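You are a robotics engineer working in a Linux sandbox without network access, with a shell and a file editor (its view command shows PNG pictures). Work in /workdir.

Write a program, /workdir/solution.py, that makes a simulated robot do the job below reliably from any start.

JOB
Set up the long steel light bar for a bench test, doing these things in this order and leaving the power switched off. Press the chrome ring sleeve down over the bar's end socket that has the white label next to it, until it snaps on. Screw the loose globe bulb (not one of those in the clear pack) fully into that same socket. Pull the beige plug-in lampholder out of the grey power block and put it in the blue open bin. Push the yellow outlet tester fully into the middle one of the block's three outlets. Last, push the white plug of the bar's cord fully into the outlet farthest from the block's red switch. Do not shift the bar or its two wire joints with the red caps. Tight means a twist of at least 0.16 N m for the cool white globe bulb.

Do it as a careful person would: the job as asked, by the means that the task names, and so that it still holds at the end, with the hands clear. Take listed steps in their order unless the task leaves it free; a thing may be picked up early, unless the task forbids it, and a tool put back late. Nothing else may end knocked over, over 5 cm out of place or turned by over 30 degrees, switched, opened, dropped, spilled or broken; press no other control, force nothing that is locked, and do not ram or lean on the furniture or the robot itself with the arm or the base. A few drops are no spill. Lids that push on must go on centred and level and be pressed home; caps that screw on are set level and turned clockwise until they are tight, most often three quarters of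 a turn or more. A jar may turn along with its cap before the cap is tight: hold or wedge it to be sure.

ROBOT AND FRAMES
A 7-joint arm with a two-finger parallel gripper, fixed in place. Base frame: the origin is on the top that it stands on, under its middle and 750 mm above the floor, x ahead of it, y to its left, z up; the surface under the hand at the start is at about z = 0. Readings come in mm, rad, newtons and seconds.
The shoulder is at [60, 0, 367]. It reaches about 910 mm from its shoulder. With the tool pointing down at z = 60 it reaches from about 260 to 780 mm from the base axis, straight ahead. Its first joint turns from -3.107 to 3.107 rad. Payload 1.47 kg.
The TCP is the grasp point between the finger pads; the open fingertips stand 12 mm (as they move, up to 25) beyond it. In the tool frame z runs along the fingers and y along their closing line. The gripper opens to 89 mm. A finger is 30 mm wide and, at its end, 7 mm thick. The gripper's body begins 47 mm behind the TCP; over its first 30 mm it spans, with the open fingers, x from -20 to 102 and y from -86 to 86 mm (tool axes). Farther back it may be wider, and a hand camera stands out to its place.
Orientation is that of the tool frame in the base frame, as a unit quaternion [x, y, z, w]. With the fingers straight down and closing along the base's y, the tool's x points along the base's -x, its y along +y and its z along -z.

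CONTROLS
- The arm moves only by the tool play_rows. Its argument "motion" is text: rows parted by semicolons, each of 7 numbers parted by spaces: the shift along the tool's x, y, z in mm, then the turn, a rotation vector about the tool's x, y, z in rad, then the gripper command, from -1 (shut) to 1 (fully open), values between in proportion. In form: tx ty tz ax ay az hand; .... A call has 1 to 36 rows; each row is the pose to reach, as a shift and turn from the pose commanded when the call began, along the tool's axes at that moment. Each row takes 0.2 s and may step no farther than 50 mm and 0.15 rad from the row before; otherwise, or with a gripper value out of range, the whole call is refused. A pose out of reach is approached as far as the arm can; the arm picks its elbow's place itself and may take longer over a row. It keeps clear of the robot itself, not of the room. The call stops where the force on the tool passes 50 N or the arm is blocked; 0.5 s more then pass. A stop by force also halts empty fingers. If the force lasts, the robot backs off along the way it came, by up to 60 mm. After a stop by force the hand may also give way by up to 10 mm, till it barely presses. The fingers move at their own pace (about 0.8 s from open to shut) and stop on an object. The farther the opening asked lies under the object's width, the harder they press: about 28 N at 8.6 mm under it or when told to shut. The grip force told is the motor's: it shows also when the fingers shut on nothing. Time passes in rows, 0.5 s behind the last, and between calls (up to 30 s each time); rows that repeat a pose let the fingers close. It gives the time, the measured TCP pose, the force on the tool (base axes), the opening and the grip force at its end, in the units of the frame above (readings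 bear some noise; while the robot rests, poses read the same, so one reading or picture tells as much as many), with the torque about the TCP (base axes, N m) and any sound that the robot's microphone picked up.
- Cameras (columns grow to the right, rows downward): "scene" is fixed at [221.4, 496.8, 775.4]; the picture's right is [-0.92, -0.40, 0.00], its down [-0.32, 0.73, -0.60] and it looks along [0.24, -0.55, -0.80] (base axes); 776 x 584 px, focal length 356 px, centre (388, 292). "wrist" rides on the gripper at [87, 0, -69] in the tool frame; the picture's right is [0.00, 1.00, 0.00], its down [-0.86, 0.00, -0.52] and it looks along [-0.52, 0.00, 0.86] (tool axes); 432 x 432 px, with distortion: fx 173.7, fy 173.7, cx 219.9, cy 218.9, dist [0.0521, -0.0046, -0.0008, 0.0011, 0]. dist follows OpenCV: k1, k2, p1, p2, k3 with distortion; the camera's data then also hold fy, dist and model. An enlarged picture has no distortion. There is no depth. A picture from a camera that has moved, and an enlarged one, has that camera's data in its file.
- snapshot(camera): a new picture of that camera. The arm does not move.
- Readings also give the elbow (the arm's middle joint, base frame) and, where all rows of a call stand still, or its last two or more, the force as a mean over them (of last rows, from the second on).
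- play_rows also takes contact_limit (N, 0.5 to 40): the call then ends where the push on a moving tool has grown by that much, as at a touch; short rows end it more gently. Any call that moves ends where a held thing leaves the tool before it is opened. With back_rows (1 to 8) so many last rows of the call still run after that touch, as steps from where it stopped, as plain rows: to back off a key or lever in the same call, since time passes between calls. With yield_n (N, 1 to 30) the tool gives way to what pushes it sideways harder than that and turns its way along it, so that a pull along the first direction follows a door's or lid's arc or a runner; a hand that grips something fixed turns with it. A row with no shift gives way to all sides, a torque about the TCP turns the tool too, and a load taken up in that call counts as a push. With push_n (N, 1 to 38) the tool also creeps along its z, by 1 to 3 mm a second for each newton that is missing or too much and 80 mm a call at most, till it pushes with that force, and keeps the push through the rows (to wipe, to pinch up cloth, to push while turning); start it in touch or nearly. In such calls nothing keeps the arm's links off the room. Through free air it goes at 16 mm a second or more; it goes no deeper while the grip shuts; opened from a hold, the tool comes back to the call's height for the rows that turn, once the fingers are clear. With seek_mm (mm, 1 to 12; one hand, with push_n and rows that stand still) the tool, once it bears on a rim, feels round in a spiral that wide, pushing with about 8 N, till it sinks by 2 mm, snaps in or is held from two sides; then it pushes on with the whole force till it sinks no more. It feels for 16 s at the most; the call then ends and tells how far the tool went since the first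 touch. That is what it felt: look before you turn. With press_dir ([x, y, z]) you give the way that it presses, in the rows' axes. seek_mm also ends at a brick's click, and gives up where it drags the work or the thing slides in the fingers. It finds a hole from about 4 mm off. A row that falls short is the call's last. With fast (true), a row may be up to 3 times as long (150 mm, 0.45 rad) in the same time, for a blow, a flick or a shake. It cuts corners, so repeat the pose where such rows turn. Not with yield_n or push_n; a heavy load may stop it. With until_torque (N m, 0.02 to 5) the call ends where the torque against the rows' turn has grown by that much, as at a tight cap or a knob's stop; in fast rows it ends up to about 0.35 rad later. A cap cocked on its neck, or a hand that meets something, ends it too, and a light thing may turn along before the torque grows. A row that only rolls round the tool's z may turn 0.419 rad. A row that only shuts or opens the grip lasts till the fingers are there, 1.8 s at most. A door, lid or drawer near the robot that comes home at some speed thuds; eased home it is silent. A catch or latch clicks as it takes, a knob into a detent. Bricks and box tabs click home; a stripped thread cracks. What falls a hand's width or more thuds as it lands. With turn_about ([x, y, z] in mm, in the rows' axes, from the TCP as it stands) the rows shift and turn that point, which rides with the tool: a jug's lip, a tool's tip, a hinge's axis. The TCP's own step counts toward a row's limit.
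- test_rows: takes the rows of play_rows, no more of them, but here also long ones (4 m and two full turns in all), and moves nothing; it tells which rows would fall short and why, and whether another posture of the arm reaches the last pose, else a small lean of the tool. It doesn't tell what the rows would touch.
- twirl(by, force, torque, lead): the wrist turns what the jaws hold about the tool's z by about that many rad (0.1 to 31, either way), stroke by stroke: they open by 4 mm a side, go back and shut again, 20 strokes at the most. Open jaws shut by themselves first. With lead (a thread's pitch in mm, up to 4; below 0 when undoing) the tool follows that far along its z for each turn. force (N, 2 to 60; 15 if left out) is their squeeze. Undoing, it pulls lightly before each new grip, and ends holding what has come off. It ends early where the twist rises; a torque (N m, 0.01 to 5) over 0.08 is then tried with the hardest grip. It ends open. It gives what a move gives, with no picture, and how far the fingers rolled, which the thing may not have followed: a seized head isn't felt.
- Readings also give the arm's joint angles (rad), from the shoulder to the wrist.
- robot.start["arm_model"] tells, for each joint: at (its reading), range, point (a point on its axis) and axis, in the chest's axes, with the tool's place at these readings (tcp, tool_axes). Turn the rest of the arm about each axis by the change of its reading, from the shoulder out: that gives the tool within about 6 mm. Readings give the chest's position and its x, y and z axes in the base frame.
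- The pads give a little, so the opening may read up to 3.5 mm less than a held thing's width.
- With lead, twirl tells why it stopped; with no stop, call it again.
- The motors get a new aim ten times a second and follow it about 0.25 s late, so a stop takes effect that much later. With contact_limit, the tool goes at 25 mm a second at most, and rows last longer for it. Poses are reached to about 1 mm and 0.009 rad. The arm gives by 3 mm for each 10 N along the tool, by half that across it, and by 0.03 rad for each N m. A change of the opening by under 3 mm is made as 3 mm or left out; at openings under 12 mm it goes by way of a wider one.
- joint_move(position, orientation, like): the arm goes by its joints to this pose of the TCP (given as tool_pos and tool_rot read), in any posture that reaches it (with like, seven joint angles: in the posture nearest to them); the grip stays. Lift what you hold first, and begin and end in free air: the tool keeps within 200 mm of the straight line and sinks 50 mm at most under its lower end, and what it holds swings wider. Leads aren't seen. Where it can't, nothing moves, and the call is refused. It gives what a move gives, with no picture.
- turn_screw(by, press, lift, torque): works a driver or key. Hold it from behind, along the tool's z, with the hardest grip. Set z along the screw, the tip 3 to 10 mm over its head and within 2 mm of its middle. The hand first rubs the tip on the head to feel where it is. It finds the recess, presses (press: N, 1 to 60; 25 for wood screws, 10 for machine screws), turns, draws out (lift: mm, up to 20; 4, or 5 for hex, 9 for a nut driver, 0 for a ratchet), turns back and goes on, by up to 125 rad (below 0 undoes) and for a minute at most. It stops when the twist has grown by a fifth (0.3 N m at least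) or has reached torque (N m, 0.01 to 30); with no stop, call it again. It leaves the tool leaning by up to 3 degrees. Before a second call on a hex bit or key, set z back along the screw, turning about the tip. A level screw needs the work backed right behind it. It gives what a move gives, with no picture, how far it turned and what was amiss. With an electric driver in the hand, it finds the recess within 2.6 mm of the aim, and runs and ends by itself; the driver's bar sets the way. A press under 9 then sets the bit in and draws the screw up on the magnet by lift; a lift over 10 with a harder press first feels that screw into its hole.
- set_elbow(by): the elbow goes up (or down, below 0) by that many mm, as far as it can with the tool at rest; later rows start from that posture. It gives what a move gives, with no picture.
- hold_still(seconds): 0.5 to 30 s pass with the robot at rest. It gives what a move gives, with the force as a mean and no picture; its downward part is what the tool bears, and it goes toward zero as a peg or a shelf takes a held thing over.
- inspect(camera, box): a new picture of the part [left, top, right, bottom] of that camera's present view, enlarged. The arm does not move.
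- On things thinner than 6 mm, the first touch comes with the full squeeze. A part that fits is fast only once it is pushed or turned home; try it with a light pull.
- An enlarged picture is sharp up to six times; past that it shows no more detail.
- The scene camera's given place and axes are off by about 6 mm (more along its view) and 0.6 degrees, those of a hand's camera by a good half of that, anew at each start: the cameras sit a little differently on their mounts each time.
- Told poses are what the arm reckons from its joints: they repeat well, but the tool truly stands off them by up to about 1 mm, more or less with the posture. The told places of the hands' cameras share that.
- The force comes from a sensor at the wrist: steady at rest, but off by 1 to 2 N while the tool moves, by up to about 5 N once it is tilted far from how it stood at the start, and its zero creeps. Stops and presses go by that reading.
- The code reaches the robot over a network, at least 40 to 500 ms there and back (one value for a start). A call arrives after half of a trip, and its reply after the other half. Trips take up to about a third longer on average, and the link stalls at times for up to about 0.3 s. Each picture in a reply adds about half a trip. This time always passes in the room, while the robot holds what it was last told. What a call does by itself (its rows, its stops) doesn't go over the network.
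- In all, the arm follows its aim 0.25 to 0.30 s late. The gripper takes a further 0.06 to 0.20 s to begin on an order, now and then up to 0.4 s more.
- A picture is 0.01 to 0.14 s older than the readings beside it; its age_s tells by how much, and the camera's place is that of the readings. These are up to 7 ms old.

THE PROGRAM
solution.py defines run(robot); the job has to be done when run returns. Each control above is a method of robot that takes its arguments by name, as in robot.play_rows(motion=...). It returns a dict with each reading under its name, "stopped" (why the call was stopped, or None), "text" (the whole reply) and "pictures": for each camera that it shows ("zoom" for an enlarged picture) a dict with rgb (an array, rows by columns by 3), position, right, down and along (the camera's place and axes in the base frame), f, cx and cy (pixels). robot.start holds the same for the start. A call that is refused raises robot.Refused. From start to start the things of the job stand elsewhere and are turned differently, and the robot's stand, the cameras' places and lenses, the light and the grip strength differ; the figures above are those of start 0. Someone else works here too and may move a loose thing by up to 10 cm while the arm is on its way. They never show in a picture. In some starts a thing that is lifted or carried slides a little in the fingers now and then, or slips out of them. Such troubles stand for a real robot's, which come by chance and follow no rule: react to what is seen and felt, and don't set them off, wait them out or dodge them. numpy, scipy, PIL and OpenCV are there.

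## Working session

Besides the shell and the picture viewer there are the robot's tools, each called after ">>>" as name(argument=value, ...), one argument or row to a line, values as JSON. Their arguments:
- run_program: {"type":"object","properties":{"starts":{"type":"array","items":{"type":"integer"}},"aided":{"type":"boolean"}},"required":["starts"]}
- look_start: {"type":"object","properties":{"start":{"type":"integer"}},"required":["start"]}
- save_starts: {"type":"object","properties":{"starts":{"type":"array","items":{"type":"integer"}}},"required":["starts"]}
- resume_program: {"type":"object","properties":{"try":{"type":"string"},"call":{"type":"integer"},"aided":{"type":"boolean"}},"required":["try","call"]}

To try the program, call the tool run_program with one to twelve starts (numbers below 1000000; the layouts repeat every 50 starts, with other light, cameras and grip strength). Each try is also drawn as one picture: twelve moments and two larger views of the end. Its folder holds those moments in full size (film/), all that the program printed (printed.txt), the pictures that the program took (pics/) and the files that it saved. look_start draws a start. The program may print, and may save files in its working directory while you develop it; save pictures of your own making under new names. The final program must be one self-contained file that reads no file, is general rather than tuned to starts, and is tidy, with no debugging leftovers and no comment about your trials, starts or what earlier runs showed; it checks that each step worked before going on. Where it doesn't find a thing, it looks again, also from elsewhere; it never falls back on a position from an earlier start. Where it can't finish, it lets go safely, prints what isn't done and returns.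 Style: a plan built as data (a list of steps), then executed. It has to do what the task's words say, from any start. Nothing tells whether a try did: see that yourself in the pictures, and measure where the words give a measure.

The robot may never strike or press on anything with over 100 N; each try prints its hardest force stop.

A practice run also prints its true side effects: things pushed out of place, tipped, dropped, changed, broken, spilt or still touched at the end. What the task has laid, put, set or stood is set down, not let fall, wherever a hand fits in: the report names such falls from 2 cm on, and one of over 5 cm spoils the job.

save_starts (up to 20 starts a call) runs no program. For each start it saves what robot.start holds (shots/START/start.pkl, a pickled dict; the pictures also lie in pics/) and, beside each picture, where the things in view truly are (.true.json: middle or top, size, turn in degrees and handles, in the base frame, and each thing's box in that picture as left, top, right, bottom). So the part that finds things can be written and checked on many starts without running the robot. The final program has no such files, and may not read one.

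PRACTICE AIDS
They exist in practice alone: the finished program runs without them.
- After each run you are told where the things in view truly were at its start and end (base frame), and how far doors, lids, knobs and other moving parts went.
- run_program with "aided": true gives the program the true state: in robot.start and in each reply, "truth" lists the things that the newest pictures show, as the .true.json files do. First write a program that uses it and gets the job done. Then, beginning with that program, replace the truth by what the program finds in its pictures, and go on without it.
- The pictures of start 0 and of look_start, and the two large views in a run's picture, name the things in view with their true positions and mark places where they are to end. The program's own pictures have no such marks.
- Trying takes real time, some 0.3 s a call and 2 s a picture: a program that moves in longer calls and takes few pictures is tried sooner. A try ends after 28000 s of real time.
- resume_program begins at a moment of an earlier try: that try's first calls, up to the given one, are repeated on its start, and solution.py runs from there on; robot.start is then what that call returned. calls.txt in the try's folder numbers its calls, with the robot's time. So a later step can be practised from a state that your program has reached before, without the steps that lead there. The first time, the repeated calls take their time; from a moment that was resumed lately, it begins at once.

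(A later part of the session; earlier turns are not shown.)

```bash
cd /workdir; cat src/6_job*
```

```text
# ---------------------------------------------------------------- the job

def tester_hold(angle, tips, roll=0.0, side=-1, penalty=0.0):
    """A hold of the tester; rolled by a quarter turn, it goes across its thinner way."""
    width = 27 if 45 < roll % 180 < 135 else 31
    return flat_hold(angle, side, tips, width, width + 22, roll, penalty)


def moving_holds(angle, tips, roll=0.0):
    """Holds of the tester from above, tilted by more or less."""
    return [tester_hold(angle + tilt, tips, roll + lean, side, abs(tilt) / 15 + abs(lean) / 4)
            for tilt in (0, 15, -15, 30, -30) for side in (1, -1) for lean in (0, 15, -15)]


def tight_holds(pose, axis):
    """Holds from above, across one of its axes, for a tester that has fallen in among other things."""
    width, across, holds = (71, 31, 27)[axis], pose.R[:, axis], []
    middle = pose(TESTER.spot * (axis > 0))
    if abs(across[2]) < 0.7:
        for side, tilt, aside in grid((1, -1), (0, 20, -20), (0, 10, -10) + (20, -20, 28, -28) * (axis > 0)):
            R = axes_from(side * across, np.cross(side * across, -UP))[:, [0, 2, 1]] * (1, 1, -1)
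            tool = Pose(middle + aside * R[:, 0], turn(across, tilt) @ R).backed(tip_length(width))
            holds.append(Hold(pose.inverse() @ tool, width, width + 8, 0.0, abs(tilt) / 20 + abs(aside) / 10))
    return holds


def plug_hold(side, pitch, roll):
    """A hold of the plug from above. Where it leans aside, the lower finger keeps close to the plug, off the cord."""
    height = abs(roll) / 7 + abs(pitch) / 4 - 5
    hold = flat_hold(pitch - 90, side, (0, height), 23, 31, roll, abs(roll) / 8 + abs(pitch) / 15 + (side < 0))
    return hold._replace(pose=hold.pose.moved((0, roll / 5, 0)))


def in_outlet(y, front, facing):
    """The pose, in the block's frame, of a thing whose point `front` is pushed home onto an outlet."""
    return Pose((0, y, 0), axes_from(np.array([facing, 0.0, 0.0]), -UP)) @ Pose(-np.array(front))


SLEEVE_HOLDS = round_holds(11, 49.5, 66, tilts=(0, 10, 20, 30))
BULB_HOLDS = round_holds(5, 76.5, FULL_OPENING, squeeze=70)
LAMPHOLDER_HOLDS = round_holds(-11, 35, 52, tilts=(0, 10, -10, 20, -20, 30, -30))
BULB_PITCH = 3.6
BULB_LEAST_TURN = 6.0       # rad; its thread is about twice as long
BULB_TWIST = 0.26           # N m; well over what counts as tight

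# What goes into an outlet has to be taken aslant, and the tester from lying label down. For each way
# that such a thing may lie: the holds that bring it on, how it then lies (None: it is ready to
# go in), and holds that only move it to where the arm can reach those.
TESTER_TURNS = {
    LABEL_DOWN: ([tester_hold(29, (-4, -1.5))], None, moving_holds(-90, (-12, -3), 180)),
    ON_ITS_END: ([tester_hold(123, (-16, -1.5))], LABEL_DOWN, moving_holds(180, (-16, 0))),
    LEANING_BACK: ([tester_hold(133, (-14, -1.5))], LABEL_DOWN, moving_holds(195, (-16, 0))),
    LEANING_OVER: ([tester_hold(118, (-16, -1.5))], LABEL_DOWN, moving_holds(165, (-16, 0))),
    **{rest: ([tester_hold(-147, (-16, 1.5), roll)], ON_ITS_END, moving_holds(-90, (-12, -3), roll))
       for rest, roll in ((LABEL_UP, 0), (ON_ONE_SIDE, -90), (ON_OTHER_SIDE, 90))},
}
PLUG_FROM_ABOVE = [plug_hold(*choice)
                   for choice in grid((1, -1), (0, 12, -12, 24, -24), (0, 7, -7, 14, -14, 19, -19))]
PLUG_ASLANT = flat_hold(-31, 1, (4.5, 9.5), 23, 34)
PLUG_TURNS = {PLUG.rests[0]: ([PLUG_ASLANT], None, PLUG_FROM_ABOVE)}

# seat: its pose when home, in the block's frame; lead: from where it is brought there; prongs: their length;
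# back: how far its back lies behind its origin; opening: that of the fingers as they come down on its back.
Insert = namedtuple("Insert", "thing turns seat lead prongs back opening")
TESTER_INSERT = Insert(TESTER, TESTER_TURNS, in_outlet(0, (17.5, 0, -2.5), -1), (0, 0, HOVER), 18.5, 36, 0)
PLUG_INSERT = Insert(PLUG, PLUG_TURNS, in_outlet(OUTLET_PITCH, (9, 0, 0), 1), (110, 190, 35), 16, 25, 30)

# The cord runs round the red caps and under their wires, so it has to be drawn out low and from slack.
# The crossing is given as (x, y, heading) in the bar's frame, the places to park from the table under the block.
PLUG_CROSSING = [(-148, 123, 34), (-80, 91, 74), (10, 81, 84), (90, 80, 70), (165, 72, 58)]
PLUG_PARKS = [(230, 340), (200, 315), (250, 375), (165, 290), (200, 400)]
PLUG_LIFT = 25.0
CORD_WIDTH = 4.9


class Job(Bench):
    """The steps of the job. Each raises Trouble unless it has seen or felt that it worked."""

    def __init__(self, robot):
        super().__init__(robot)
        self.blows = 0          # pushes made on the sleeve
        self.screwed = 0.0      # rad that the bulb has been turned by

    # Getting to know the bench

    def survey(self):
        """Finds the block and the bar from high above."""
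        views = []
        self.room.put("things", Pose(), (150, -900, 0), (900, 900, 130))
        self.room.put("shelf", Pose(), (400, -900, 640), (900, 250, 900))
        self.arm.line(self.arm.pose.raised(min(0.0, 260 - self.arm.pose.p[2])))
        sweep = [-50, 10, 65] if azimuth_of(self.arm.pose.p) < 10 else [65, 10, -50]
        for azimuth in [*sweep, 90, 40, -20, -80]:
            try:
                self.overlook(azimuth)
            except OutOfReach:
                continue
            views.append(self.eye.wide())
            if len(views) >= 3 and (block := search_block(views)).score > 0.35:
                self.set_block(block.pose)
                if (bar := search_bar(views, self.on_bench)).score > 0.25:
                    self.set_bar(bar.pose)
                    return self.room.put("things", self.floor, (90, -420, 0), (320, 720, 100))
        raise Trouble("the power block and the light bar are not both to be found")

    def set_block(self, pose):
        self.block, self.floor = pose, standing(*pose.p[:2], 0, pose.yaw)
        for name, solid in FURNITURE.items():
            self.room.put(name, self.floor, *solid)
        self.note(LAMPHOLDER, LAMPHOLDER.rests[0].moved(self.floor([0, -OUTLET_PITCH, 0])))

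    def set_bar(self, pose):
        self.bar = pose
        self.room.put("bar", pose, (-53, -23.5, -RIM_HEIGHT), (53, 460, 20 - RIM_HEIGHT))
        self.room.put("socket", pose, (-8, -8, -RIM_HEIGHT), (8, 8, -10), 10)
        self.room.put("other sockets", pose, (-10, 137, -RIM_HEIGHT), (10, 440, -10), 10)

    def by_bar(self, x, y, height=0.0):
        """A point given in the bar's frame, at a height over the table."""
        return self.bar([x, y, height - RIM_HEIGHT])

    def learn_mount(self):
        """Looks at the two free outlets from five sides, which fixes their place and the camera's mount."""
        middle, views, poses = self.block([0, OUTLET_PITCH / 2, 0]), [], []
        for distance, slant, swing in (260, 20, 0), (190, 30, 70), (170, 10, 0), (190, 30, -70), (260, 35, 130):
            try:
                self.look_at(middle, distance, slant, swing)
            except OutOfReach:
                continue
            view = self.eye.zoom(middle, 60)
            match = fit(OUTLETS, [view], poses[-1] if poses else self.block, (12, 12, 2, 0, 0, 2), 1.5)[0]
            if match.score > 0.4:
                views.append(view), poses.append(match.pose)
        if len(views) < 3:
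            raise Trouble("the outlets are not clearly seen")
        self.eye.mount, block = calibrate(OUTLETS, views, poses, BLOCK_TOP)
        self.set_block(block)

    def find_loose_things(self):
        """Finds what stands about, so that the hand can go low round it."""
        self.find(BIN, self.floor([200, -30, 0]))
        self.find(TESTER, self.floor([100, 150, 0]))
        self.find(BULB, self.by_bar(120, -120))
        self.room.remove("things")

    def find_socket(self):
        """The exact place of the labelled socket, from close above."""
        self.look_at(self.bar.p, 190)
        match = fit(SOCKET, [self.eye.zoom(self.bar.p, 45)], self.bar, (15, 15, 0, 0, 0, 0), 1.5)[0]
        if match.score < 0.3:
            raise Trouble("the socket is not clearly seen")
        self.set_bar(match.pose)

    def fetch(self, thing, holds, near, then=lambda grasp: []):
        """Finds a thing and takes hold of it, following it if it is moved meanwhile."""
        for _ in range(4):
            self.find(thing, near)
            try:
                return self.pick(thing, holds, then)
            except Moved as trouble:
                print(f"Looking again: {trouble}.")
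                across = self.hold.pose.R[:, 1]
                holds = [hold._replace(penalty=hold.penalty + abs(hold.pose.R[:, 1] @ across)) for hold in holds]
        raise Trouble(f"the {thing.name} could not be taken")

    # The sleeve and the bulb

    def press_sleeve(self):
        arm = self.arm
        if self.stands_in(SLEEVE, Pose(self.bar.p + 2.5 * UP)):
            self.pick(SLEEVE, SLEEVE_HOLDS)
            self.lift()
        elif not self.load:
            self.find_socket()
            self.fetch(SLEEVE, SLEEVE_HOLDS, self.bar.p)
            self.lift()
        seat = self.carry([(0, pose) for pose in turned(Pose(self.bar.p + 2.5 * UP))], skip=["socket", "bar"])
        self.line_up(seat, 26)
        arm.listen()
        self.sink_into(seat, 1.5)
        if not arm.heard("snap"):
            # The snap takes more force than the fingers can keep up, so the push is a brisk one.
            run_up, follow = (50, 24) if self.blows else (16, 20)
            self.blows += 1
            arm.line(arm.pose.raised(run_up), stride=10)
            self.check_hold()
            arm.nudge(-(run_up + follow) * UP, fast=run_up + follow > 50)
        if not arm.heard("snap"):
            raise BadHold("the sleeve did not snap on")
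        self.let_go()
        self.note(SLEEVE, seat)

    def set_bulb(self):
        if self.stands_in(BULB, Pose(self.bar.p + 40 * UP)):
            return
        if not self.load:
            self.find_socket()
            self.fetch(BULB, BULB_HOLDS, self.bar.p)
            self.lift()
        seat = self.carry([(0, pose) for pose in turned(Pose(self.bar.p + 44.5 * UP))])
        self.line_up(seat, 25)
        self.sink_into(seat, 2)
        self.arm.nudge(-UP)
        self.screw(min(2.5, 2.7 - self.arm.q[6]), 0.2, until_torque=0.1)
        self.let_go()

    def tighten_bulb(self):
        arm, backed_off = self.arm, False
        self.note(BULB, Pose(np.r_[self.bar.p[:2], self.places[BULB.name].p[2]]))
        grasps = turned(Pose(self.places[BULB.name].p + 5 * UP, pointing_down(0)))
        arm.grip(FULL_OPENING)
        grasp = arm.approach([(0, [taking(grasp)], grasp) for grasp in grasps], FULL_OPENING, [BULB.name])
        arm.line(grasp, stride=10, touch=5)
        for _ in range(12):
            if self.stroke(3.6) < BULB_TWIST:
                continue
            if self.screwed > BULB_LEAST_TURN or backed_off:
                break
            backed_off = True       # tight so soon, it sits askew on the thread
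            for _ in range(2):
                self.stroke(-max(0.5, min(3.6, self.screwed + 0.5)))
        else:
            raise Trouble("the bulb does not get tight")
        self.room.put(BULB.name, self.places[BULB.name], *BULB.bulk[:2], 46)    # the least push would shift the bar
        arm.line(arm.pose.raised(100), stride=25)

    def stroke(self, angle):
        """Takes a new grip on the bulb and turns it by so many rad, or till it is tight; gives the twist."""
        arm, bulb = self.arm, self.places[BULB.name]
        self.roll(-1.8 * np.sign(angle) - arm.q[6], 0.4)
        arm.settle(Pose(bulb.p + 5 * UP, pointing_down(arm.pose.yaw)))
        arm.grip(70)
        idle, before = arm.moment[2], self.screwed
        if angle > 0:
            arm.nudge(-0.8 * UP)
            stopped = self.screw(angle, 0.12, until_torque=0.1)
            while stopped and arm.q[6] < 2.8 and abs(arm.moment[2] - idle) < BULB_TWIST:
                self.screw(0.05, 0.05)
        else:
            self.screw(angle, 0.12)
        self.note(BULB, bulb.raised((before - self.screwed) * BULB_PITCH / (2 * np.pi)))
        twist = abs(arm.moment[2] - idle)
        arm.grip(FULL_OPENING)
        return twist

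    def roll(self, angle, stride, lead=0.0, **options):
        """Turns the tool about its own axis by so many rad, going down a thread of this lead."""
        angles = np.linspace(0, angle, int(abs(angle) / stride - 1e-6) + 2)[1:]
        return self.arm.play([(0, 0, a * lead / (2 * np.pi), 0, 0, a) for a in angles], **options)

    def screw(self, angle, stride, **options):
        """Turns the bulb down its thread; tells whether that was stopped."""
        before = self.arm.q[6]
        stopped = self.roll(angle, stride, BULB_PITCH, **options)
        self.screwed += self.arm.q[6] - before
        return stopped

    # The lampholder

    def bin_lampholder(self):
        arm = self.arm
        place = self.find(BIN, self.floor([200, -30, 0]))
        if not self.load:
            self.pull_lampholder()
        tools = [(abs(aside) / 20, Pose(place.p - 25 * UP, pointing_down(place.yaw + flip + aside)))
                 for flip in (0, 180) for aside in (0, 15, -15)]
        seat = self.carry([(cost, tool @ self.held) for cost, tool in tools], skip=[BIN.name])
        if self.track(BIN, place, share=1) is None:
            raise Trouble("the bin has moved")
        arm.line(self.tool_for(seat).raised(20), stride=10, touch=4)
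        if self.touch_down(seat, beyond=20) > 20:
            raise Trouble("the lampholder met the bin's rim")
        self.let_go()

    def pull_lampholder(self):
        arm, place = self.arm, self.places[LAMPHOLDER.name]
        self.pick(LAMPHOLDER, LAMPHOLDER_HOLDS)
        arm.listen()
        arm.line(arm.pose.raised(40), stride=20)
        if not arm.heard("pop"):
            self.let_go()
            self.note(LAMPHOLDER, place)
            raise Trouble("the lampholder did not come out")
        self.lift(40)

    # The tester and the plug

    def plug_in(self, insert):
        seat = self.block @ insert.seat
        if not self.stands_in(insert.thing, seat):
            if not self.load:
                self.make_ready(insert)
            self.carry([(0, seat.raised(insert.prongs - 6))], skip=["block", TESTER.name],
                       lead=self.block.R @ insert.lead)
            self.start_in_outlet(insert)
        self.press_home(insert)

    def make_ready(self, insert):
        """Takes and lays down a thing till it can be lifted in the hold from which it goes in."""
        thing = insert.thing
        for _ in range(9):
            rest = rest_of(thing, self.find(thing, self.floor([150, 250, 0])))
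            try:
                goal = self.take_up(insert, rest)
            except Moved as trouble:
                print(f"Looking again: {trouble}.")
                continue
            self.lift(PLUG_LIFT if thing is PLUG else HOVER)
            if goal is None:
                return
            self.lay(goal, insert.turns[goal][0])
        raise Trouble(f"the {thing.name} could not be taken in the right hold")

    def take_up(self, insert, rest):
        """Takes a thing in the most useful hold that is within reach; gives the rest to lay it in next."""
        thing, (holds, goal, moving) = insert.thing, insert.turns[rest]
        choices = [(holds, goal, []), (moving, rest, [])]
        if thing is TESTER:
            choices += [(tight_holds(self.places[thing.name], axis), rest, ["pen"]) for axis in (1, 2, 0)]
        for holds, goal, skip in choices:
            if holds:
                with suppress(OutOfReach):
                    self.pick(thing, holds, skip=skip)
                    return goal
        raise OutOfReach(f"the {thing.name} is out of the fingers' reach")

    def start_in_outlet(self, insert):
        """Puts the held thing's prongs into an outlet, far enough for it to stand there."""
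        arm, seat = self.arm, self.block @ insert.seat
        self.line_up(seat, insert.prongs + 6)
        arm.listen()
        for shift in 0, 4, -4:
            aim = seat.moved(shift * self.block.R[:, 0])
            self.slide_over(aim)
            height = self.touch_down(aim, force=3, beyond=0)
            if height > insert.prongs - 4:
                touched = arm.pose.p[2]
                arm.play(np.zeros((3, 6)), push_n=10, seek_mm=4, press_dir=(-UP @ arm.pose.R).tolist())
                height += arm.pose.p[2] - touched
            if height <= insert.prongs - 4:
                arm.press(13)
                arm.add_load(-0.9)
                if self.is_caught():
                    return self.let_go()
            arm.line(self.tool_for(aim).raised(insert.prongs + 6), stride=6)
            self.check_hold()
            self.follow_slide()
        raise BadHold(f"the {self.load.name} did not find the slots")

    def is_caught(self):
        """Whether the held thing's prongs are in the slots, which then hold it from both sides."""
        places = []
        for shift in 2.5, -5, 2.5:
            self.arm.nudge(shift * self.block.R[:, 1])
            places.append(self.arm.pose.p)
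        return norm(places[1] - places[0]) < 2

    def press_home(self, insert):
        """Presses with the fingertips on the back of a thing that stands in an outlet till it snaps in."""
        arm, seat = self.arm, self.block @ insert.seat
        if not arm.heard("snap"):
            back = seat([-insert.back, 0, 0])
            clearance = self.places[insert.thing.name].p[2] - seat.p[2] + 4
            options = []
            for azimuth, tilt in grid(range(0, 360, 90), (0, 8, -8, 16, -16, 24, -24)):
                tool = Pose(back, pointing_down(self.block.yaw + azimuth, tilt)).backed(tip_length(0))
                if insert.opening == 0:
                    tool = tool.moved(15 * np.sign(tool.R[2, 0]) * tool.R[:, 0] * (tilt != 0))
                if insert.opening == 0 or azimuth % 180:
                    play = tool.moved(-15 * level(azimuth_of(tool.p)))
                    options.append((abs(tilt) / 16, [[tool.raised(70), tool, play]], tool))
            arm.grip(insert.opening)
            tool = arm.approach(options, insert.opening, [insert.thing.name])
            arm.settle(tool.raised(70))
            arm.line(tool.raised(clearance), stride=10, touch=4)
            arm.grip(0)
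            if arm.line(tool.raised(-3), stride=2, touch=3):
                arm.press(37)
                if not arm.heard("snap") and not arm.reply["stopped"]:
                    arm.add_load(0.6)
                arm.add_load(-1)
            else:
                self.forget(insert.thing)
            arm.grip(insert.opening)
            arm.line(tool.raised(70), stride=15)
        if not arm.heard("snap"):
            raise Trouble(f"the {insert.thing.name} did not snap in")
        self.note(insert.thing, seat)
        arm.listen()

    # The cord

    def lay(self, rest, next_holds=()):
        """The plug is towed to its place: its cord, if lifted, would lift the wires and their caps."""
        if self.load is not PLUG:
            return super().lay(rest, next_holds)

        def retaking(pose):
            return [taking(pose @ standing(0, 0, yaw=spring) @ PLUG_ASLANT.pose) for spring in (0, -10, -20)]

        def towing(pose):
            round_bulb = self.by_bar(160, -20, PLUG_LIFT) + self.tool_for(pose).p - pose.p * (1, 1, 0)
            beside_bar = self.bar.local(arm.pose.p)[1] > 0
            return curve(arm.pose, [round_bulb] * int(beside_bar), self.tool_for(pose).raised(PLUG_LIFT))

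        arm = self.arm
        parks = [(i / 3 + abs(aside) / 40, self.floor @ standing(x, y, yaw=90 + aside) @ rest)
                 for i, (x, y) in enumerate(PLUG_PARKS) for aside in (0, 10, -10, 20, -20, 40, -40)]
        parks = [(cost + self.wear(pose), pose) for cost, pose in parks]
        try:
            options = [(cost, [[arm.pose, *towing(pose), *leaving(self.tool_for(pose))[1:]], *retaking(pose)], pose)
                       for cost, pose in parks]
            pose = arm.choose(options, self.hold.opening)[0]
            self.tow(towing(pose))
        except OutOfReach:
            pose = self.carry(parks, retaking)
        self.set_down(pose)

    def cross_bar(self):
        """Takes the plug low over the bar, to the side from which the cord can be drawn out."""
        def crossing(grasp):
            flip = 180 * (grasp.R[:, 0] @ self.places[PLUG.name].R[:, 0] < 0)
            ahead = [stop for stop in PLUG_CROSSING[:-1] if stop[0] > self.bar.local(grasp.p)[0] + 20]
            return [self.arm.leant(self.by_bar(x, y, 33), pointing_down(self.bar.yaw + heading + flip))
                    for x, y, heading in [*ahead, PLUG_CROSSING[-1]]]

        if not self.load:
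            self.fetch(PLUG, PLUG_FROM_ABOVE, self.by_bar(-195, 135), crossing)
            self.lift(PLUG_LIFT)
        self.tow(crossing(self.arm.pose))
        carried = self.arm.pose @ self.held
        self.set_down(Pose(np.r_[carried.p[:2], PLUG.rests[0].p[2]], carried.R))

    def pay_out(self, far):
        """Carries cord out beyond the red caps till its loop lies at y = far, so that the plug draws on slack."""
        for _ in range(5):
            lack = far - self.loop_end()
            if lack < 18:
                return
            middle = self.by_bar(-245, 115)
            self.look_at(middle, 280, slant=0)
            view, options = self.eye.zoom(middle, 140), []
            for y in range(40, 215, 25):
                guess = Pose(self.by_bar(-255, y), self.bar.R)
                strand = fit(CORD, [view], guess, (110, 0, 0, 0, 0, 50), 2, axes=self.bar.R)[0]
                if strand.score > 0.42 and self.room.gap_to("stand", strand.pose.p) > 25:
                    options += self.cord_ways(strand.pose, min(90 + 1.3 * lack, 230))
            self.carry_cord(*self.arm.approach(options, 36))
        raise Trouble("the cord does not stay out")

    def loop_end(self):
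        """How far along the bar the cord's loop reaches."""
        middle = self.by_bar(-145, 320)
        self.look_at(middle, 280, slant=0)
        guess = Pose(middle, self.bar.R @ turn(UP, 90))
        strand = fit(CORD, [self.eye.zoom(middle, 140)], guess, (0, 130, 0, 0, 0, 50), 2, axes=self.bar.R)[0]
        if strand.score < 0.35:
            raise Trouble("the cord's loop is not clearly seen")
        return self.bar.local(strand.pose.p)[1]

    def cord_ways(self, strand, wanted):
        """Options for taking the cord at a place and carrying it about the wanted distance along its loop."""
        arm, options, (x, y, _) = self.arm, [], self.bar.local(strand.p)
        for flip, end_y in grid((0, 180), (290, 270, 250, 230)):
            R = pointing_down(strand.yaw + 90 + flip)
            grasp = arm.leant(strand.p, R, R[:, 1])
            stops = [(min(x + 20, -190), (y + end_y) / 2, 88), (0.45 * x - 78, end_y, 72)]
            way = [arm.leant(self.by_bar(x, y, 32), pointing_down(self.bar.yaw + heading + flip))
                   for x, y, heading in stops]
            way.append(way[-1].raised(-24))
            cost = (abs(np.hypot(stops[1][0] - x, end_y - y) - wanted) + 290 - end_y) / 30
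            options.append((cost, [[grasp.raised(80), grasp, *way, way[-1].raised(100)]], (grasp, way)))
        return options

    def carry_cord(self, grasp, way):
        arm = self.arm
        arm.grip(36)
        arm.line(grasp.raised(15), stride=20)
        arm.line(grasp.raised(-6), stride=2, touch=3)
        arm.nudge(0.7 * UP)
        arm.grip(0)
        for pose in [arm.pose.raised(20), *way]:
            if abs(arm.width - CORD_WIDTH) > 2.5 or arm.line(pose, stride=15):
                break
        arm.grip(36)
        arm.line(arm.pose.raised(100), stride=25)

    def draw_cord(self):
        """Draws the slack through under the wires by taking the plug halfway to the block."""
        if not self.load:
            self.fetch(PLUG, PLUG_FROM_ABOVE, self.by_bar(*PLUG_CROSSING[-1][:2]))
            self.lift(PLUG_LIFT)
        self.lay(PLUG.rests[0])

    # Ending, and getting out of trouble

    def stand_clear(self):
        self.arm.grip(60)
        self.overlook(0)

    def recover(self, afresh):
        """After trouble: brings the hand up; to begin afresh, lays down what it holds."""
        arm = self.arm
        del arm.refused[:-2]
        if not self.still_held():
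            arm.line(arm.pose.raised(max(0.0, 170 - arm.pose.p[2])), stride=15)
            return
        carried = (arm.pose @ self.held).p
        low = self.load is PLUG and self.room.gap_to("block", carried) > 60
        arm.line(arm.pose.raised(max(0.0, (8 + PLUG_LIFT if low else 110) - carried[2])), stride=10)
        if self.load is TESTER or afresh and self.load is not LAMPHOLDER:
            self.lay(rest_of(self.load, self.places[self.load.name]))

    def give_up(self):
        """Sets down what the hand holds, at worst right where it is, and lifts the hand."""
        with suppress(Trouble):
            if self.still_held():
                self.lay(rest_of(self.load, self.places[self.load.name]))
        with suppress(Trouble):
            if self.still_held():
                self.arm.line(self.arm.pose.raised(-self.arm.pose.p[2]), stride=10, touch=3)
                self.let_go()
        with suppress(Trouble):
            self.recover(False)


# needed: whether the plan has to end when the step fails.
Step = namedtuple("Step", "title action tries needed", defaults=[True])


def build_plan(job):
    return [
        Step("find the power block and the light bar", job.survey, 2),
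        Step("measure the outlets", job.learn_mount, 2),
        Step("find the bin, the tester and the bulb", job.find_loose_things, 2),
        Step("press the sleeve onto the labelled socket", job.press_sleeve, 6),
        Step("set the bulb in that socket", job.set_bulb, 6),
        Step("screw the bulb tight", job.tighten_bulb, 3),
        Step("move the lampholder from the block to the bin", job.bin_lampholder, 6),
        Step("push the tester into the middle outlet", partial(job.plug_in, TESTER_INSERT), 8),
        Step("bring the plug across the bar", job.cross_bar, 5),
        Step("pay out slack cord", partial(job.pay_out, 350), 3, needed=False),
        Step("draw the cord halfway", job.draw_cord, 5),
        Step("pay out more cord", partial(job.pay_out, 360), 3, needed=False),
        Step("push the plug into the outlet farthest from the switch", partial(job.plug_in, PLUG_INSERT), 8),
        Step("take the hand away", job.stand_clear, 2, needed=False),
    ]


def carry_out(job, step):
    """Does a step, with its further tries; tells whether it is done."""
    for attempt in range(step.tries):
        try:
            step.action()
            return True
        except Trouble as trouble:
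            print(f"While trying to {step.title}: {trouble}.")
            afresh = isinstance(trouble, BadHold) or attempt % 3 == 2
        try:
            job.recover(afresh)
        except Trouble as trouble:
            print(f"While clearing up: {trouble}.")
    return False


def run(robot):
    job = Job(robot)
    plan = build_plan(job)
    for index, step in enumerate(plan):
        if not carry_out(job, step) and step.needed:
            job.give_up()
            print("Not done:", "; ".join(left.title for left in plan[index:]))
            return
    print("The job is done.")
```

```bash
cd /workdir; cat src/3_eye* src/4_things*; cat build.sh; cat sm.sh; cat off.py; cat res.py
```

```text
# ---------------------------------------------------------------- outlines
# A part of an outline takes camera places (n, 3) in the thing's frame and gives
# edge points (n, m, 3), the edges' directions there and which of them count.

def drawn(points, directions):
    def part(eyes):
        shape = (len(eyes), len(points), 3)
        return np.broadcast_to(points, shape), np.broadcast_to(directions, shape), np.ones(shape[:2], bool)
    return part


def segment(a, b, count):
    points = np.linspace(a, b, 2 * count + 1)[1::2]
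    return drawn(points, np.tile(unit(np.subtract(b, a)), (count, 1)))


def ring(centre, radius, count):
    outward = np.array([level(angle) for angle in np.arange(count) * 360 / count])
    return drawn(centre + radius * outward, np.cross(UP, outward))


def rectangle(centre, half_x, half_y, count, corner=0.0):
    """The four sides of a level rectangle, short of its rounded corners."""
    x, y = half_x - corner, half_y - corner
    return [segment(np.add(centre, a), np.add(centre, b), count) for side in (1, -1) for a, b in (
        ((side * half_x, -y, 0), (side * half_x, y, 0)), ((-x, side * half_y, 0), (x, side * half_y, 0)))]


def ball(radius, count):
    angles = (np.arange(count) * 2 * np.pi / count)[:, None]

    def part(eyes):
        distance = np.maximum(norm(eyes, axis=1), 1.1 * radius)[:, None, None]
        toward = eyes[:, None] / distance
        u = unit(np.cross(toward, [0.1, 1, 0]))
        outward = u * np.cos(angles) + np.cross(toward, u) * np.sin(angles)
        near = radius / distance
        points = radius * (near * toward + np.sqrt(1 - near ** 2) * outward)
        return points, np.cross(toward, outward), np.ones(points.shape[:2], bool)
    return part


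def brick(low, high, rounding, spacing):
    """The silhouette of a box with rounded edges; a rod is a box that is all rounding."""
    low, high = np.add(low, rounding), np.subtract(high, rounding)
    points, directions, faces = [], [], []
    for axis in np.nonzero(high - low > 1)[0]:
        others = np.eye(3)[[axis - 1, axis - 2]]
        for signs in grid((1, -1), (1, -1)):
            normals = others * signs[:, None]
            count = max(1, round((high - low)[axis] / spacing))
            for place in np.linspace(low[axis], high[axis], 2 * count + 1)[1::2]:
                point = np.where(normals.sum(axis=0) > 0, high, low)
                point[axis] = place
                points.append(point), directions.append(np.eye(3)[axis]), faces.append(normals)
    points, directions, faces = np.array(points), np.array(directions), np.array(faces)

    def part(eyes):
        sight = eyes[:, None] - points
        outward = unit(np.cross(sight, directions))
        outward *= np.sign((outward * faces.sum(axis=1)).sum(axis=2, keepdims=True))
        grazed = (sight * faces[:, 0]).sum(axis=2) * (sight * faces[:, 1]).sum(axis=2) < 0
        return points + rounding * outward, np.broadcast_to(directions, sight.shape), grazed
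    return part


class Outline:
    """The edges that a thing shows. `core` is a box inside it that hides what lies behind."""

    def __init__(self, parts, size, core=None, tinted=False):
        self.parts, self.size, self.core, self.tinted = parts, size, core, tinted

    def seen_from(self, eyes):
        points, directions, shown = (np.concatenate(arrays, axis=1)
                                     for arrays in zip(*(part(eyes) for part in self.parts)))
        if self.core is not None:
            sight = eyes[:, None] - points + 1e-6
            a, b = ((np.array(corner) - points) / sight for corner in self.core)
            shown = shown & (np.maximum(np.minimum(a, b).max(axis=2), 0) > np.maximum(a, b).min(axis=2))
        return points, directions, shown


# ---------------------------------------------------------------- pictures

class View:
    """A picture with its camera; `mount` corrects the camera's told place on the tool."""

    def __init__(self, picture, tool, width, mount):
        self.rgb, self.tool, self.width = picture["rgb"], tool, width
        axes = np.column_stack([picture["right"], picture["down"], picture["along"]])
        self.told = tool.inverse() @ Pose(picture["position"], axes)
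        self.focal = np.array([picture["f"], picture.get("fy", picture["f"])])
        self.centre = np.array([picture["cx"], picture["cy"]]) - 0.5
        self.distortion = np.array(picture.get("dist", np.zeros(5)), float)
        self.set_mount(mount)
        self.clear = self.clear_of_hand()
        self.fields = {}

    def set_mount(self, mount):
        self.camera = self.tool @ mount @ self.told

    def project(self, points):
        """Pixel places of points; those behind the camera land far outside."""
        local = self.camera.local(points)
        depth = np.maximum(local[..., 2], 1e-3)
        x, y = np.clip(local[..., 0] / depth, -2, 2), np.clip(local[..., 1] / depth, -2, 2)
        k1, k2, p1, p2, _ = self.distortion
        r = x * x + y * y
        gain = 1 + k1 * r + k2 * r * r
        return self.centre + self.focal * np.stack([x * gain + 2 * p1 * x * y + p2 * (r + 2 * x * x),
                                                    y * gain + 2 * p2 * x * y + p1 * (r + 2 * y * y)], axis=-1)

    def clear_of_hand(self):
        """1 where the picture shows the room, 0 where the gripper is in the way."""
        clear = np.ones(self.rgb.shape[:2], np.float32)
        half, tip = self.width / 2, tip_length(self.width)
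        pieces = [grid((-30, 28), (-62, 62), (-70, -46))]
        for side in 1, -1:
            pieces.append(grid((-16, 16), side * (half + np.array([-1, 13])), (tip + 1.5, tip - 40)))
            pieces.append(np.vstack([grid((-17, 17), side * (half + np.array([2, 26])), (tip - 32, tip - 55)),
                                     grid((-17, 17), side * np.array([20, half + 45]), (-60,))]))
        for piece in pieces:
            cv2.fillConvexPoly(clear, cv2.convexHull(self.project(self.tool(piece)).astype(np.int32)), 0)
        return clear

    def logs(self, blur):
        return cv2.GaussianBlur(np.log(self.rgb.astype(np.float32) + 14), (0, 0), blur)

    def edges(self, tinted, spread):
        """How clearly an edge runs through each pixel, as a vector at twice the edge's angle."""
        if (tinted, spread) not in self.fields:
            if spread:
                field = cv2.GaussianBlur(self.edges(tinted, 0), (0, 0), spread) * np.hypot(1, spread / 1.5)
                field[..., 2] = self.clear
            else:
                blur = 0.8 if self.distortion.any() else 1.3
                logs = self.logs(blur)
                if tinted:
                    logs = logs - 0.85 * logs.mean(axis=2, keepdims=True)
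                dy, dx = np.gradient(logs, axis=(0, 1))
                xx, yy, xy = (dx * dx).sum(axis=2), (dy * dy).sum(axis=2), (dx * dy).sum(axis=2)
                scale = cv2.dilate(xx + yy, np.ones((5, 5))) + 5 * np.median(xx + yy) + 1e-6
                field = np.dstack([(yy - xx) / scale, -2 * xy / scale, np.ones_like(xx)]) * self.clear[..., None]
            self.fields[tinted, spread] = field.astype(np.float32)
        return self.fields[tinted, spread]

    def agreement(self, outline, places, rotations, slack):
        """For each trial pose: the edge strength along the outline, its length in view and in all."""
        eyes = np.einsum("nji,nj->ni", rotations, self.camera.p - places)
        points, directions, shown = outline.seen_from(eyes)
        turned = rotations.transpose(0, 2, 1)
        points = points @ turned + places[:, None]
        pixels = self.project(points)
        dx, dy = np.moveaxis(unit(self.project(points + 0.1 * directions @ turned) - pixels), 2, 0)
        spread = slack * self.focal[0] / np.median(norm(eyes, axis=1))
        field = self.edges(outline.tinted, 0 if spread < 0.6 else 2 ** (round(2 * np.log2(spread)) / 2))
        field = cv2.remap(field, pixels.astype(np.float32), None, cv2.INTER_LINEAR)
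        weight = shown * field[..., 2]
        strength = field[..., 0] * (dx * dx - dy * dy) + field[..., 1] * 2 * dx * dy
        return (strength * weight).sum(axis=1), weight.sum(axis=1), shown.sum(axis=1)

    def from_above(self, image, centre, span, pitch):
        """An image of this view laid out on a level square round centre, and each cell's place."""
        steps = np.arange(-span, span + pitch, pitch)
        places = centre + np.dstack(np.meshgrid(steps, steps, [0.0], indexing="ij"))
        return cv2.remap(image, self.project(places).astype(np.float32), None, cv2.INTER_LINEAR), places

    def coloured(self, colour):
        """1 where the picture has a colour."""
        logs = self.logs(0.7)
        tints = np.dstack([logs[..., 0] - logs[..., 1], logs[..., 1] - logs[..., 2]])
        tints -= np.clip(np.median(tints, axis=(0, 1)), -0.1, 0.1)
        return np.all((tints > colour.low) & (tints < colour.high), axis=2) * self.clear

    def shows(self, colour, points):
        """Whether most of these points have a colour within 2 mm of them."""
        size = 2 * int(2 * self.focal[0] / norm(self.camera.p - points[0])) + 3
        near = cv2.dilate(self.coloured(colour), np.ones((size, size)))
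        return cv2.remap(near, self.project(points[None]).astype(np.float32), None, cv2.INTER_LINEAR).mean() > 0.6

    def warmth(self, points):
        """The median of log(green / blue) at these points."""
        logs = cv2.remap(self.logs(0.7), self.project(points[None]).astype(np.float32), None, cv2.INTER_LINEAR)[0]
        return np.median(logs[:, 1] - logs[:, 2])

    def patches(self, colour, centre, span):
        """The middles of the patches of a colour at centre's height, largest first."""
        pitch = span / 200
        cells, places = self.from_above(self.coloured(colour), centre, span, pitch)
        labels, count = ndimage.label(ndimage.binary_dilation(cells > 0.5, iterations=int(colour.gap / pitch) + 1))
        labels[cells <= 0.5] = 0
        areas = np.bincount(labels.ravel(), minlength=count + 1)[1:] * pitch ** 2
        return [places[labels == i + 1].mean(axis=0)
                for i in np.argsort(-areas) if colour.least < areas[i] < colour.most]


Match = namedtuple("Match", "pose score")


def scores_of(outline, views, places, rotations, slack):
    scores = []
    for first in range(0, len(places), 2000):
        batch = slice(first, first + 2000)
        strength, seen, whole = np.sum([view.agreement(outline, places[batch], rotations[batch], slack)
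                                        for view in views], axis=0)
        scores.append(strength / np.maximum(seen, 0.6 * whole / len(views) + 1e-6))
    return np.concatenate(scores)


def fit(outline, views, guess, reach, step, finest=0.1, axes=np.eye(3), keep=4, pivot=np.zeros(3)):
    """The poses near a guess at which an outline lies best on the pictures' edges, best first.

    reach gives how far to search along and about the three axes, which meet in the thing's
    point `pivot`. The search starts with trials `step` apart and narrows down on the `keep` best.
    """
    scale = np.repeat([1, np.radians(1) * outline.size], 3)
    reach = np.array(reach, float) * scale
    free = reach > 0
    trials = grid(*(np.arange(-np.ceil(r / step), np.ceil(r / step) + 1) * step for r in reach))
    around = grid(*((-1, 0, 1) if f else (0,) for f in free))
    around = around[np.count_nonzero(around, axis=1) <= 3]

    def rated(trials):
        rotations = Rotation.from_rotvec(trials[:, 3:] @ axes.T / outline.size).as_matrix() @ guess.R
        places = guess(pivot) + trials[:, :3] @ axes.T - rotations @ pivot
        return scores_of(outline, views, places, rotations, max(0.55 * step, 0.2)), places, rotations

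    scores, leaders = rated(trials)[0], []
    while len(leaders) < keep and scores.max() > -np.inf:
        leaders.append(trials[scores.argmax()])
        scores[np.abs(trials - leaders[-1]).max(axis=1) < 2.5 * step] = -np.inf
    leaders = np.array(leaders)
    while step > finest:
        step /= 2
        for _ in range(6):
            trials = leaders[:, None] + step * around
            best = rated(trials.reshape(-1, 6))[0].reshape(len(leaders), -1).argmax(axis=1)
            leaders = trials[np.arange(len(leaders)), best]
            if not around[best].any():
                break
    scores, places, rotations = rated(leaders)
    return [Match(Pose(places[i], rotations[i]), scores[i]) for i in np.argsort(-scores)]


def best_of(matches):
    return max(matches, key=lambda match: match.score, default=Match(None, 0.0))


class Eye:
    """The hand camera."""

    def __init__(self, arm):
        self.arm, self.mount = arm, Pose()
        self.lens = self.view_of(arm.robot.start, "wrist")

    def view_of(self, reply, name):
        return View(reply["pictures"][name], self.arm.pose, self.arm.width, self.mount)

    def wide(self):
        return self.view_of(self.arm.robot.snapshot(camera="wrist"), "wrist")

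    def zoom(self, point, radius):
        """An enlarged picture of what lies within radius of a point."""
        self.lens.tool = self.arm.pose
        self.lens.set_mount(self.mount)
        size = self.lens.rgb.shape[0]
        middle = self.lens.project(point)
        half = np.clip(self.lens.focal[0] * radius / max(self.lens.camera.local(point)[2], 1), 36, size / 2)
        u, v = np.clip(middle, half, size - half)
        box = [int(u - half), int(v - half), int(u + half), int(v + half)]
        return self.view_of(self.arm.robot.inspect(camera="wrist", box=box), "zoom")

    def pose_to_see(self, point, distance, azimuth, slant=0.0):
        """The tool pose from which the camera looks at a point, slanted from azimuth's side."""
        told = self.lens.told
        inward = np.degrees(np.arctan2(-told.R[0, 2], told.R[2, 2]))
        R = pointing_down(azimuth, inward - slant)
        return Pose(point - R @ told([0, 0, distance]), R)


def calibrate(outline, views, poses, height):
    """The camera's mount, and the place of a flat thing at this height, that make all views agree.

    poses tells where the thing seems to be in each view.
    """
    marks = outline.seen_from(1000 * UP[None])[0][0]
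    seen = [view.project(pose(marks)) for view, pose in zip(views, poses)]
    pivot = Pose(views[0].told.p)

    def unpack(x):
        mount = pivot @ Pose(x[:3], Rotation.from_rotvec(x[3:6], degrees=True).as_matrix()) @ pivot.inverse()
        return mount, standing(*x[6:])

    def misses(x):
        mount, pose = unpack(x)
        out = [x[:3] / 4, x[3:6] / 0.5, [(x[8] - height) / 0.5]]
        for view, pixels in zip(views, seen):
            view.set_mount(mount)
            millimetres = norm(view.camera.p - pose.p) / view.focal[0]
            out.append((view.project(pose(marks)) - pixels).ravel() * millimetres / np.sqrt(len(marks)) / 0.15)
        return np.concatenate(out)

    return unpack(optimize.least_squares(misses, np.r_[np.zeros(6), poses[0].p, poses[0].yaw]).x)


# ---------------------------------------------------------------- the things
# Block: origin on the middle outlet's face, y away from the red switch, earth holes toward -x.
# Bar: origin in the rim of the labelled socket, y along the bar, the label toward -x.
# Tester and plug: x along the prongs, which lie side by side along y; the earth pin is toward z.
# Sleeve and lampholder: origin in the upper rim. Bulb: in the globe's middle. Bin: in its rim.

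BLOCK_TOP = 40.0
OUTLET_PITCH = 50.0
SWITCH = np.array([0.0, -147.0, 0.0])
RIM_HEIGHT = 41.5

# Bounds of log(red / green) and log(green / blue), of a patch's area, and the gap that it bridges.
Colour = namedtuple("Colour", "low high least most gap")
RED = Colour((0.45, -0.3), (3, 0.4), 100, 1500, 0)
YELLOW = Colour((0.02, 0.3), (0.55, 3), 150, 5000, 6)
BLUE = Colour((-3, -3), (-0.05, -0.2), 4000, 50000, 4)
BRASS = Colour((0.0, 0.13), (0.4, 3), 3, 300, 7)

# rests: the ways it can lie on the table; radius: its size; least: the score that proves it is there;
# bulk: the corners and rounding of a box that holds it; spot: the middle of its coloured part;
# check: tells whether a view's colours bear out a pose.
Thing = namedtuple("Thing", "name outline rests colour radius least bulk spot check",
                   defaults=[np.zeros(3), lambda view, pose: True])


def outlet(y):
    return [*rectangle((0, y, 0), 18, 18, 4, corner=6), ring((-11.5, y, 0), 2.4, 8),
            *(part for side in (1, -1) for part in rectangle((0, y + side * 6.35, 0), 3.75, 1.1, 2))]


def blades(root, tip, z, half, spacing):
    return [brick((root, y - half, z - 3.2), (tip, y + half, z + 3.2), 0.3, spacing) for y in (-6.35, 6.35)]


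def lying(roll, height):
    return Pose(height * UP, turn([1, 0, 0], roll))


def label_fits(view, pose):
    """Whether the tester's broad side that faces the camera is label or yellow, as the pose has it.

    Blue there is some other thing in the way, which tells nothing.
    """
    for side in 1, -1:
        points = pose(grid((-20, -8, 4), (-8, 0, 8), [13.5 * side]))
        if unit(view.camera.p - points[4]) @ pose.R[:, 2] * side > 0.25:
            warmth = view.warmth(points)
            return warmth < -0.2 or (warmth > 0.17) == (side < 0)
    return True


def prongs_fit(view, pose):
    return view.shows(BRASS, pose(grid(range(12, 24, 2), (-6.35, 6.35), [0])))


OUTLETS = Outline([*outlet(0), *outlet(OUTLET_PITCH)], 50)
BLOCK_FROM_SWITCH = Outline([*rectangle(-SWITCH, 18, 18, 3, corner=5),
                             *rectangle(-SWITCH + (0, OUTLET_PITCH, 0), 18, 18, 3, corner=5),
                             *rectangle(-SWITCH + (0, -85, 0), 31, 164, 8, corner=4)], 200)
SOCKET = Outline([ring((0, 0, 0), 17.3, 20), ring((0, 0, 0), 14.5, 32)], 17)
BAR = Outline([ring((0, 0, 0), 14.5, 14), ring((0, 145, 0), 15, 8),
               *rectangle((-28.3, 39.5, 2 - RIM_HEIGHT), 14.2, 25, 6),
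               segment((-50, -23.5, 2 - RIM_HEIGHT), (50, -23.5, 2 - RIM_HEIGHT), 6),
               *(segment((x, -23, -30), (x, 130, -30), 6) for x in (-53, 53))], 90)

SLEEVE = Thing("sleeve", Outline([ring((0, 0, 0), 24.2, 40), ring((0, 0, -21), 24, 14)], 25),
               [Pose(22 * UP)], None, 30, 0.3, ((-24, -24, -22), (24, 24, 0), 0))
BULB = Thing("bulb", Outline([ball(38, 48)], 38), [Pose(61.5 * UP)], None, 45, 0.3, ((0, 0, -30), (0, 0, 0), 38))
LAMPHOLDER = Thing("lampholder", Outline([ring((0, 0, 0), 17.3, 24), ring((0, 0, 0), 14, 24)], 17),
                   [Pose(81 * UP)], None, 25, 0.25, ((-18, -18, -57), (18, 18, 0), 0))
BIN = Thing("bin", Outline([brick((-52, -80, -75), (52, 80, 0), 3, 12)], 90, tinted=True),
            [Pose(75 * UP)], BLUE, 110, 0.25, ((-53, -83, -75), (53, 83, 0), 0))

LABEL_UP, LABEL_DOWN = lying(0, 13.5), lying(180, 13.5)
ON_ONE_SIDE, ON_OTHER_SIDE = lying(90, 15.5), lying(-90, 15.5)
ON_ITS_END, LEANING_BACK, LEANING_OVER = (Pose(37 * UP, turn([0, 1, 0], -pitch)) for pitch in (90, 75, 105))
TESTER = Thing("tester", Outline(
    [brick((-33, -15.5, -13.5), (17.5, 15.5, 13.5), 2.5, 3), *rectangle((-7.6, 0, 13.5), 18.1, 13, 6),
     *blades(17.5, 33.5, -2.5, 0.75, 3), brick((15.5, -2.05, 6.95), (36, 2.05, 11.05), 2.05, 2)],
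    30, core=((-32, -14.5, -12.5), (16.5, 14.5, 12.5)), tinted=True),
    [LABEL_UP, LABEL_DOWN, ON_ITS_END, LEANING_BACK, LEANING_OVER, ON_ONE_SIDE, ON_OTHER_SIDE],
    YELLOW, 45, 0.3, ((-36, -16, -14), (36, 16, 14), 0), np.array([-7.7, 0, 0]), label_fits)
PLUG = Thing("plug", Outline(
    [*blades(9, 24, 0, 0.6, 2), brick((-9.5, -11.7, -7.5), (7, 11.7, 7.5), 2, 4),
     brick((-25, -7.5, -5), (-11, 7.5, 5), 2, 4),
     *(segment((x, -y, z), (x, y, z), 6)
       for x, y, z in ((8.5, 10, 7.5), (6.6, 10, 7.5), (-9.5, 7, 6.5), (-23.5, 6, 3))),
     *(segment((-7, y, 6), (5, y, 6), 4) for y in (-10.2, 10.2))], 22, core=((-9, -10.5, -6), (8.5, 10.5, 6))),
    [lying(0, 8)], BRASS, 35, 0.27, ((-25, -14, -8), (25, 14, 8), 0), np.array([17.0, 0, 0]), prongs_fit)
CORD = Outline([brick((-3, -25, -1), (3, 25, 5), 2.6, 3)], 25)


def search(thing, views, centre, span, allowed):
    """The matches of a thing that rests on the table within span of centre: one for each place, best first."""
    pixel = norm(views[0].camera.p - centre) / views[0].focal[0]
    step = np.clip(2 * pixel, thing.radius / 12, thing.radius / 7)
    refit = partial(fit, thing.outline, views, step=step, finest=step / 12, pivot=thing.spot)
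    matches = []
    for rest in thing.rests:
        middle = Pose(np.r_[centre[:2], rest.p[2]], rest.R)
        if thing.colour is None:
            matches += refit(middle, (span, span, 0, 0, 0, 0), keep=8)
            continue
        seeds = views[0].patches(thing.colour, middle(thing.spot), span + thing.radius)
        for seed in list(filter(allowed, seeds))[:6]:
            found = refit(Pose(seed - rest.R @ thing.spot, rest.R), (thing.radius / 3, thing.radius / 3, 0, 0, 0, 180))
            reverse = Pose(found[0].pose(thing.spot), turn(UP, 180) @ found[0].pose.R) @ Pose(-thing.spot)
            matches += found + refit(reverse, (step, step, 0, 0, 0, 5), keep=1)
    matches = sorted(borne_out(thing, views, matches), key=lambda match: -match.score)
    return [match for i, match in enumerate(matches) if allowed(match.pose.p)
            and all(norm(match.pose.p - better.pose.p) > thing.radius for better in matches[:i])]


def borne_out(thing, views, matches):
    return [match for match in matches if all(thing.check(view, match.pose) for view in views)]


def search_anyhow(thing, views, centre):
    """The best match of a coloured thing that may lie in any way near centre, from views of several sides."""
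    sights = [(view.camera.p, unit(patch - view.camera.p))
              for view in views for patch in view.patches(thing.colour, centre, 80)[:1]]
    if len(sights) < 2:
        return best_of([])
    across = np.array([np.eye(3) - np.outer(way, way) for _, way in sights])
    middle = np.linalg.solve(across.sum(axis=0), sum(plane @ eye for plane, (eye, _) in zip(across, sights)))
    refit = partial(fit, thing.outline, views, pivot=thing.spot)
    rough = refit(Pose(middle - thing.spot), (0, 0, 0, 180, 180, 180), 7, 7, keep=8)
    best = best_of(refit(match.pose, (4, 4, 4, 7, 7, 7), 4, 1, keep=1)[0] for match in rough).pose
    likes = [best @ Pose(thing.spot, turn(UP, yaw) @ turn([1, 0, 0], roll)) @ Pose(-thing.spot)
             for yaw, roll in grid((0, 180), range(0, 360, 90))]
    matches = [refit(like, (2, 2, 2, 3, 3, 3), 2, 0.25, keep=1)[0] for like in likes if like([36, 0, 0])[2] > 0]
    return best_of(borne_out(thing, views, matches))


def search_block(views):
    """The block, sought round every red patch that could be its switch."""
    matches = [match for view in views for seed in view.patches(RED, np.r_[view.camera.p[:2], BLOCK_TOP], 450)
               for match in fit(BLOCK_FROM_SWITCH, [view], Pose(seed), (10, 10, 0, 0, 0, 180), 6, 0.5, keep=2)]
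    best = best_of(matches)
    return Match(best.pose and best.pose @ Pose(-SWITCH), best.score)


def search_bar(views, allowed):
    """The bar's labelled end, sought round everything that looks like a socket."""
    matches = []
    for view in views:
        below = Pose(np.r_[view.camera.p[:2], RIM_HEIGHT])
        for socket in fit(SOCKET, [view], below, (340, 340, 0, 0, 0, 0), 5, 1, keep=10):
            if allowed(socket.pose.p):
                matches += fit(BAR, [view], socket.pose, (3, 3, 0, 0, 0, 180), 4, 0.5, keep=2)
    return best_of(matches)
#!/bin/bash
# build.sh final | dev | exp
cd /workdir
case $1 in
 final) cat src/*.py > solution.py;;
 dev) cat src/*.py dev.py > solution.py; [ -f hooks.py ] && cat hooks.py >> solution.py;;
 exp) cat src/*.py exp.py dev.py > solution.py; [ -f hooks.py ] && cat hooks.py >> solution.py;;
esac
cat src/*.py > lib.py
python -m py_compile solution.py && wc -l solution.py
(cd /tmp && python -c "import runpy; runpy.run_path(\"/workdir/solution.py\")") || echo IMPORT FAILED
#!/bin/bash
# sm.sh RUNPREFIX : one block per start
for d in /workdir/runs/$1*; do
  echo "== $(basename $d) calls $(grep -c '^#' $d/log.txt) t$(grep -oE ' t[0-9]+ ' $d/log.txt | tail -1 | tr -d ' t') $(grep CPU $d/log.txt | cut -c1-8) $(grep NOTE $d/log.txt | cut -c6-) refused $(grep -c REFUSED $d/log.txt) | $(grep CAPS $d/log.txt | tail -1 | cut -c9-)"
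  grep PRINT $d/log.txt | sed -E 's/PRINT (While trying to )?//' | cut -c1-${W:-140} | uniq -c | sed 's/^ *1 /  /'
done
# offline Job rebuilt from a saved step state
import pickle,glob,time,numpy as np
from lib import *
np.set_printoptions(precision=2,suppress=True,linewidth=200)
def _dec(v):
    if isinstance(v, tuple) and len(v) == 3 and isinstance(v[0], str) and v[0] == 'Pose': return Pose(v[1], v[2])
    if isinstance(v, dict): return {k: _dec(x) for k, x in v.items()}
    if type(v) in (tuple, list): return type(v)(_dec(x) for x in v)
    return v
class R: Refused=RuntimeError
def job(run,step):
    S=pickle.load(open(sorted(glob.glob('runs/'+run+'*'))[0]+'/states.pkl','rb'))[step]
    for p in S['start']['pictures'].values(): p['rgb']=np.zeros((432,432,3),np.uint8)
    r=R(); r.start=S['start']; j=Job(r); vars(j).update(_dec(S['job'])); j.room.solids.clear(); j.room.solids.update(_dec(S['solids'])); j.eye.mount=_dec(S['mount']); return j
def why(j,path,opening,skip=()):
    a=j.arm
    for p in path:
        gs={n:a.hand_gap(p,opening,[m for m in j.room.solids if m not in (n,'table')]) for n in j.room.solids if n not in (*skip,'table')}
        n=min(gs,key=gs.get); qs=a.kin.postures(p)
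        print(p.p,'wrist %.0f'%norm(p.backed(247).p-a.kin.shoulder),n,'%.0f'%gs[n],[(q.round(1).tolist(),round(a.link_gap(q,skip))) for q in qs[:2]])
# res.py RUNDIR STEP [LAST]  -> hooks.py
import sys,pickle,zlib,base64,glob
d=sorted(glob.glob('runs/'+sys.argv[1]+'*'))[0]; i=int(sys.argv[2]); S=pickle.load(open(d+'/states.pkl','rb'))[i]
open('hooks.py','w').write('RESUME=%r\nFIRST=%d\nLAST=%s\n'%(base64.b64encode(zlib.compress(pickle.dumps(S))),i,sys.argv[3] if len(sys.argv)>3 else 99))
print(d,'call',S['n'])
```

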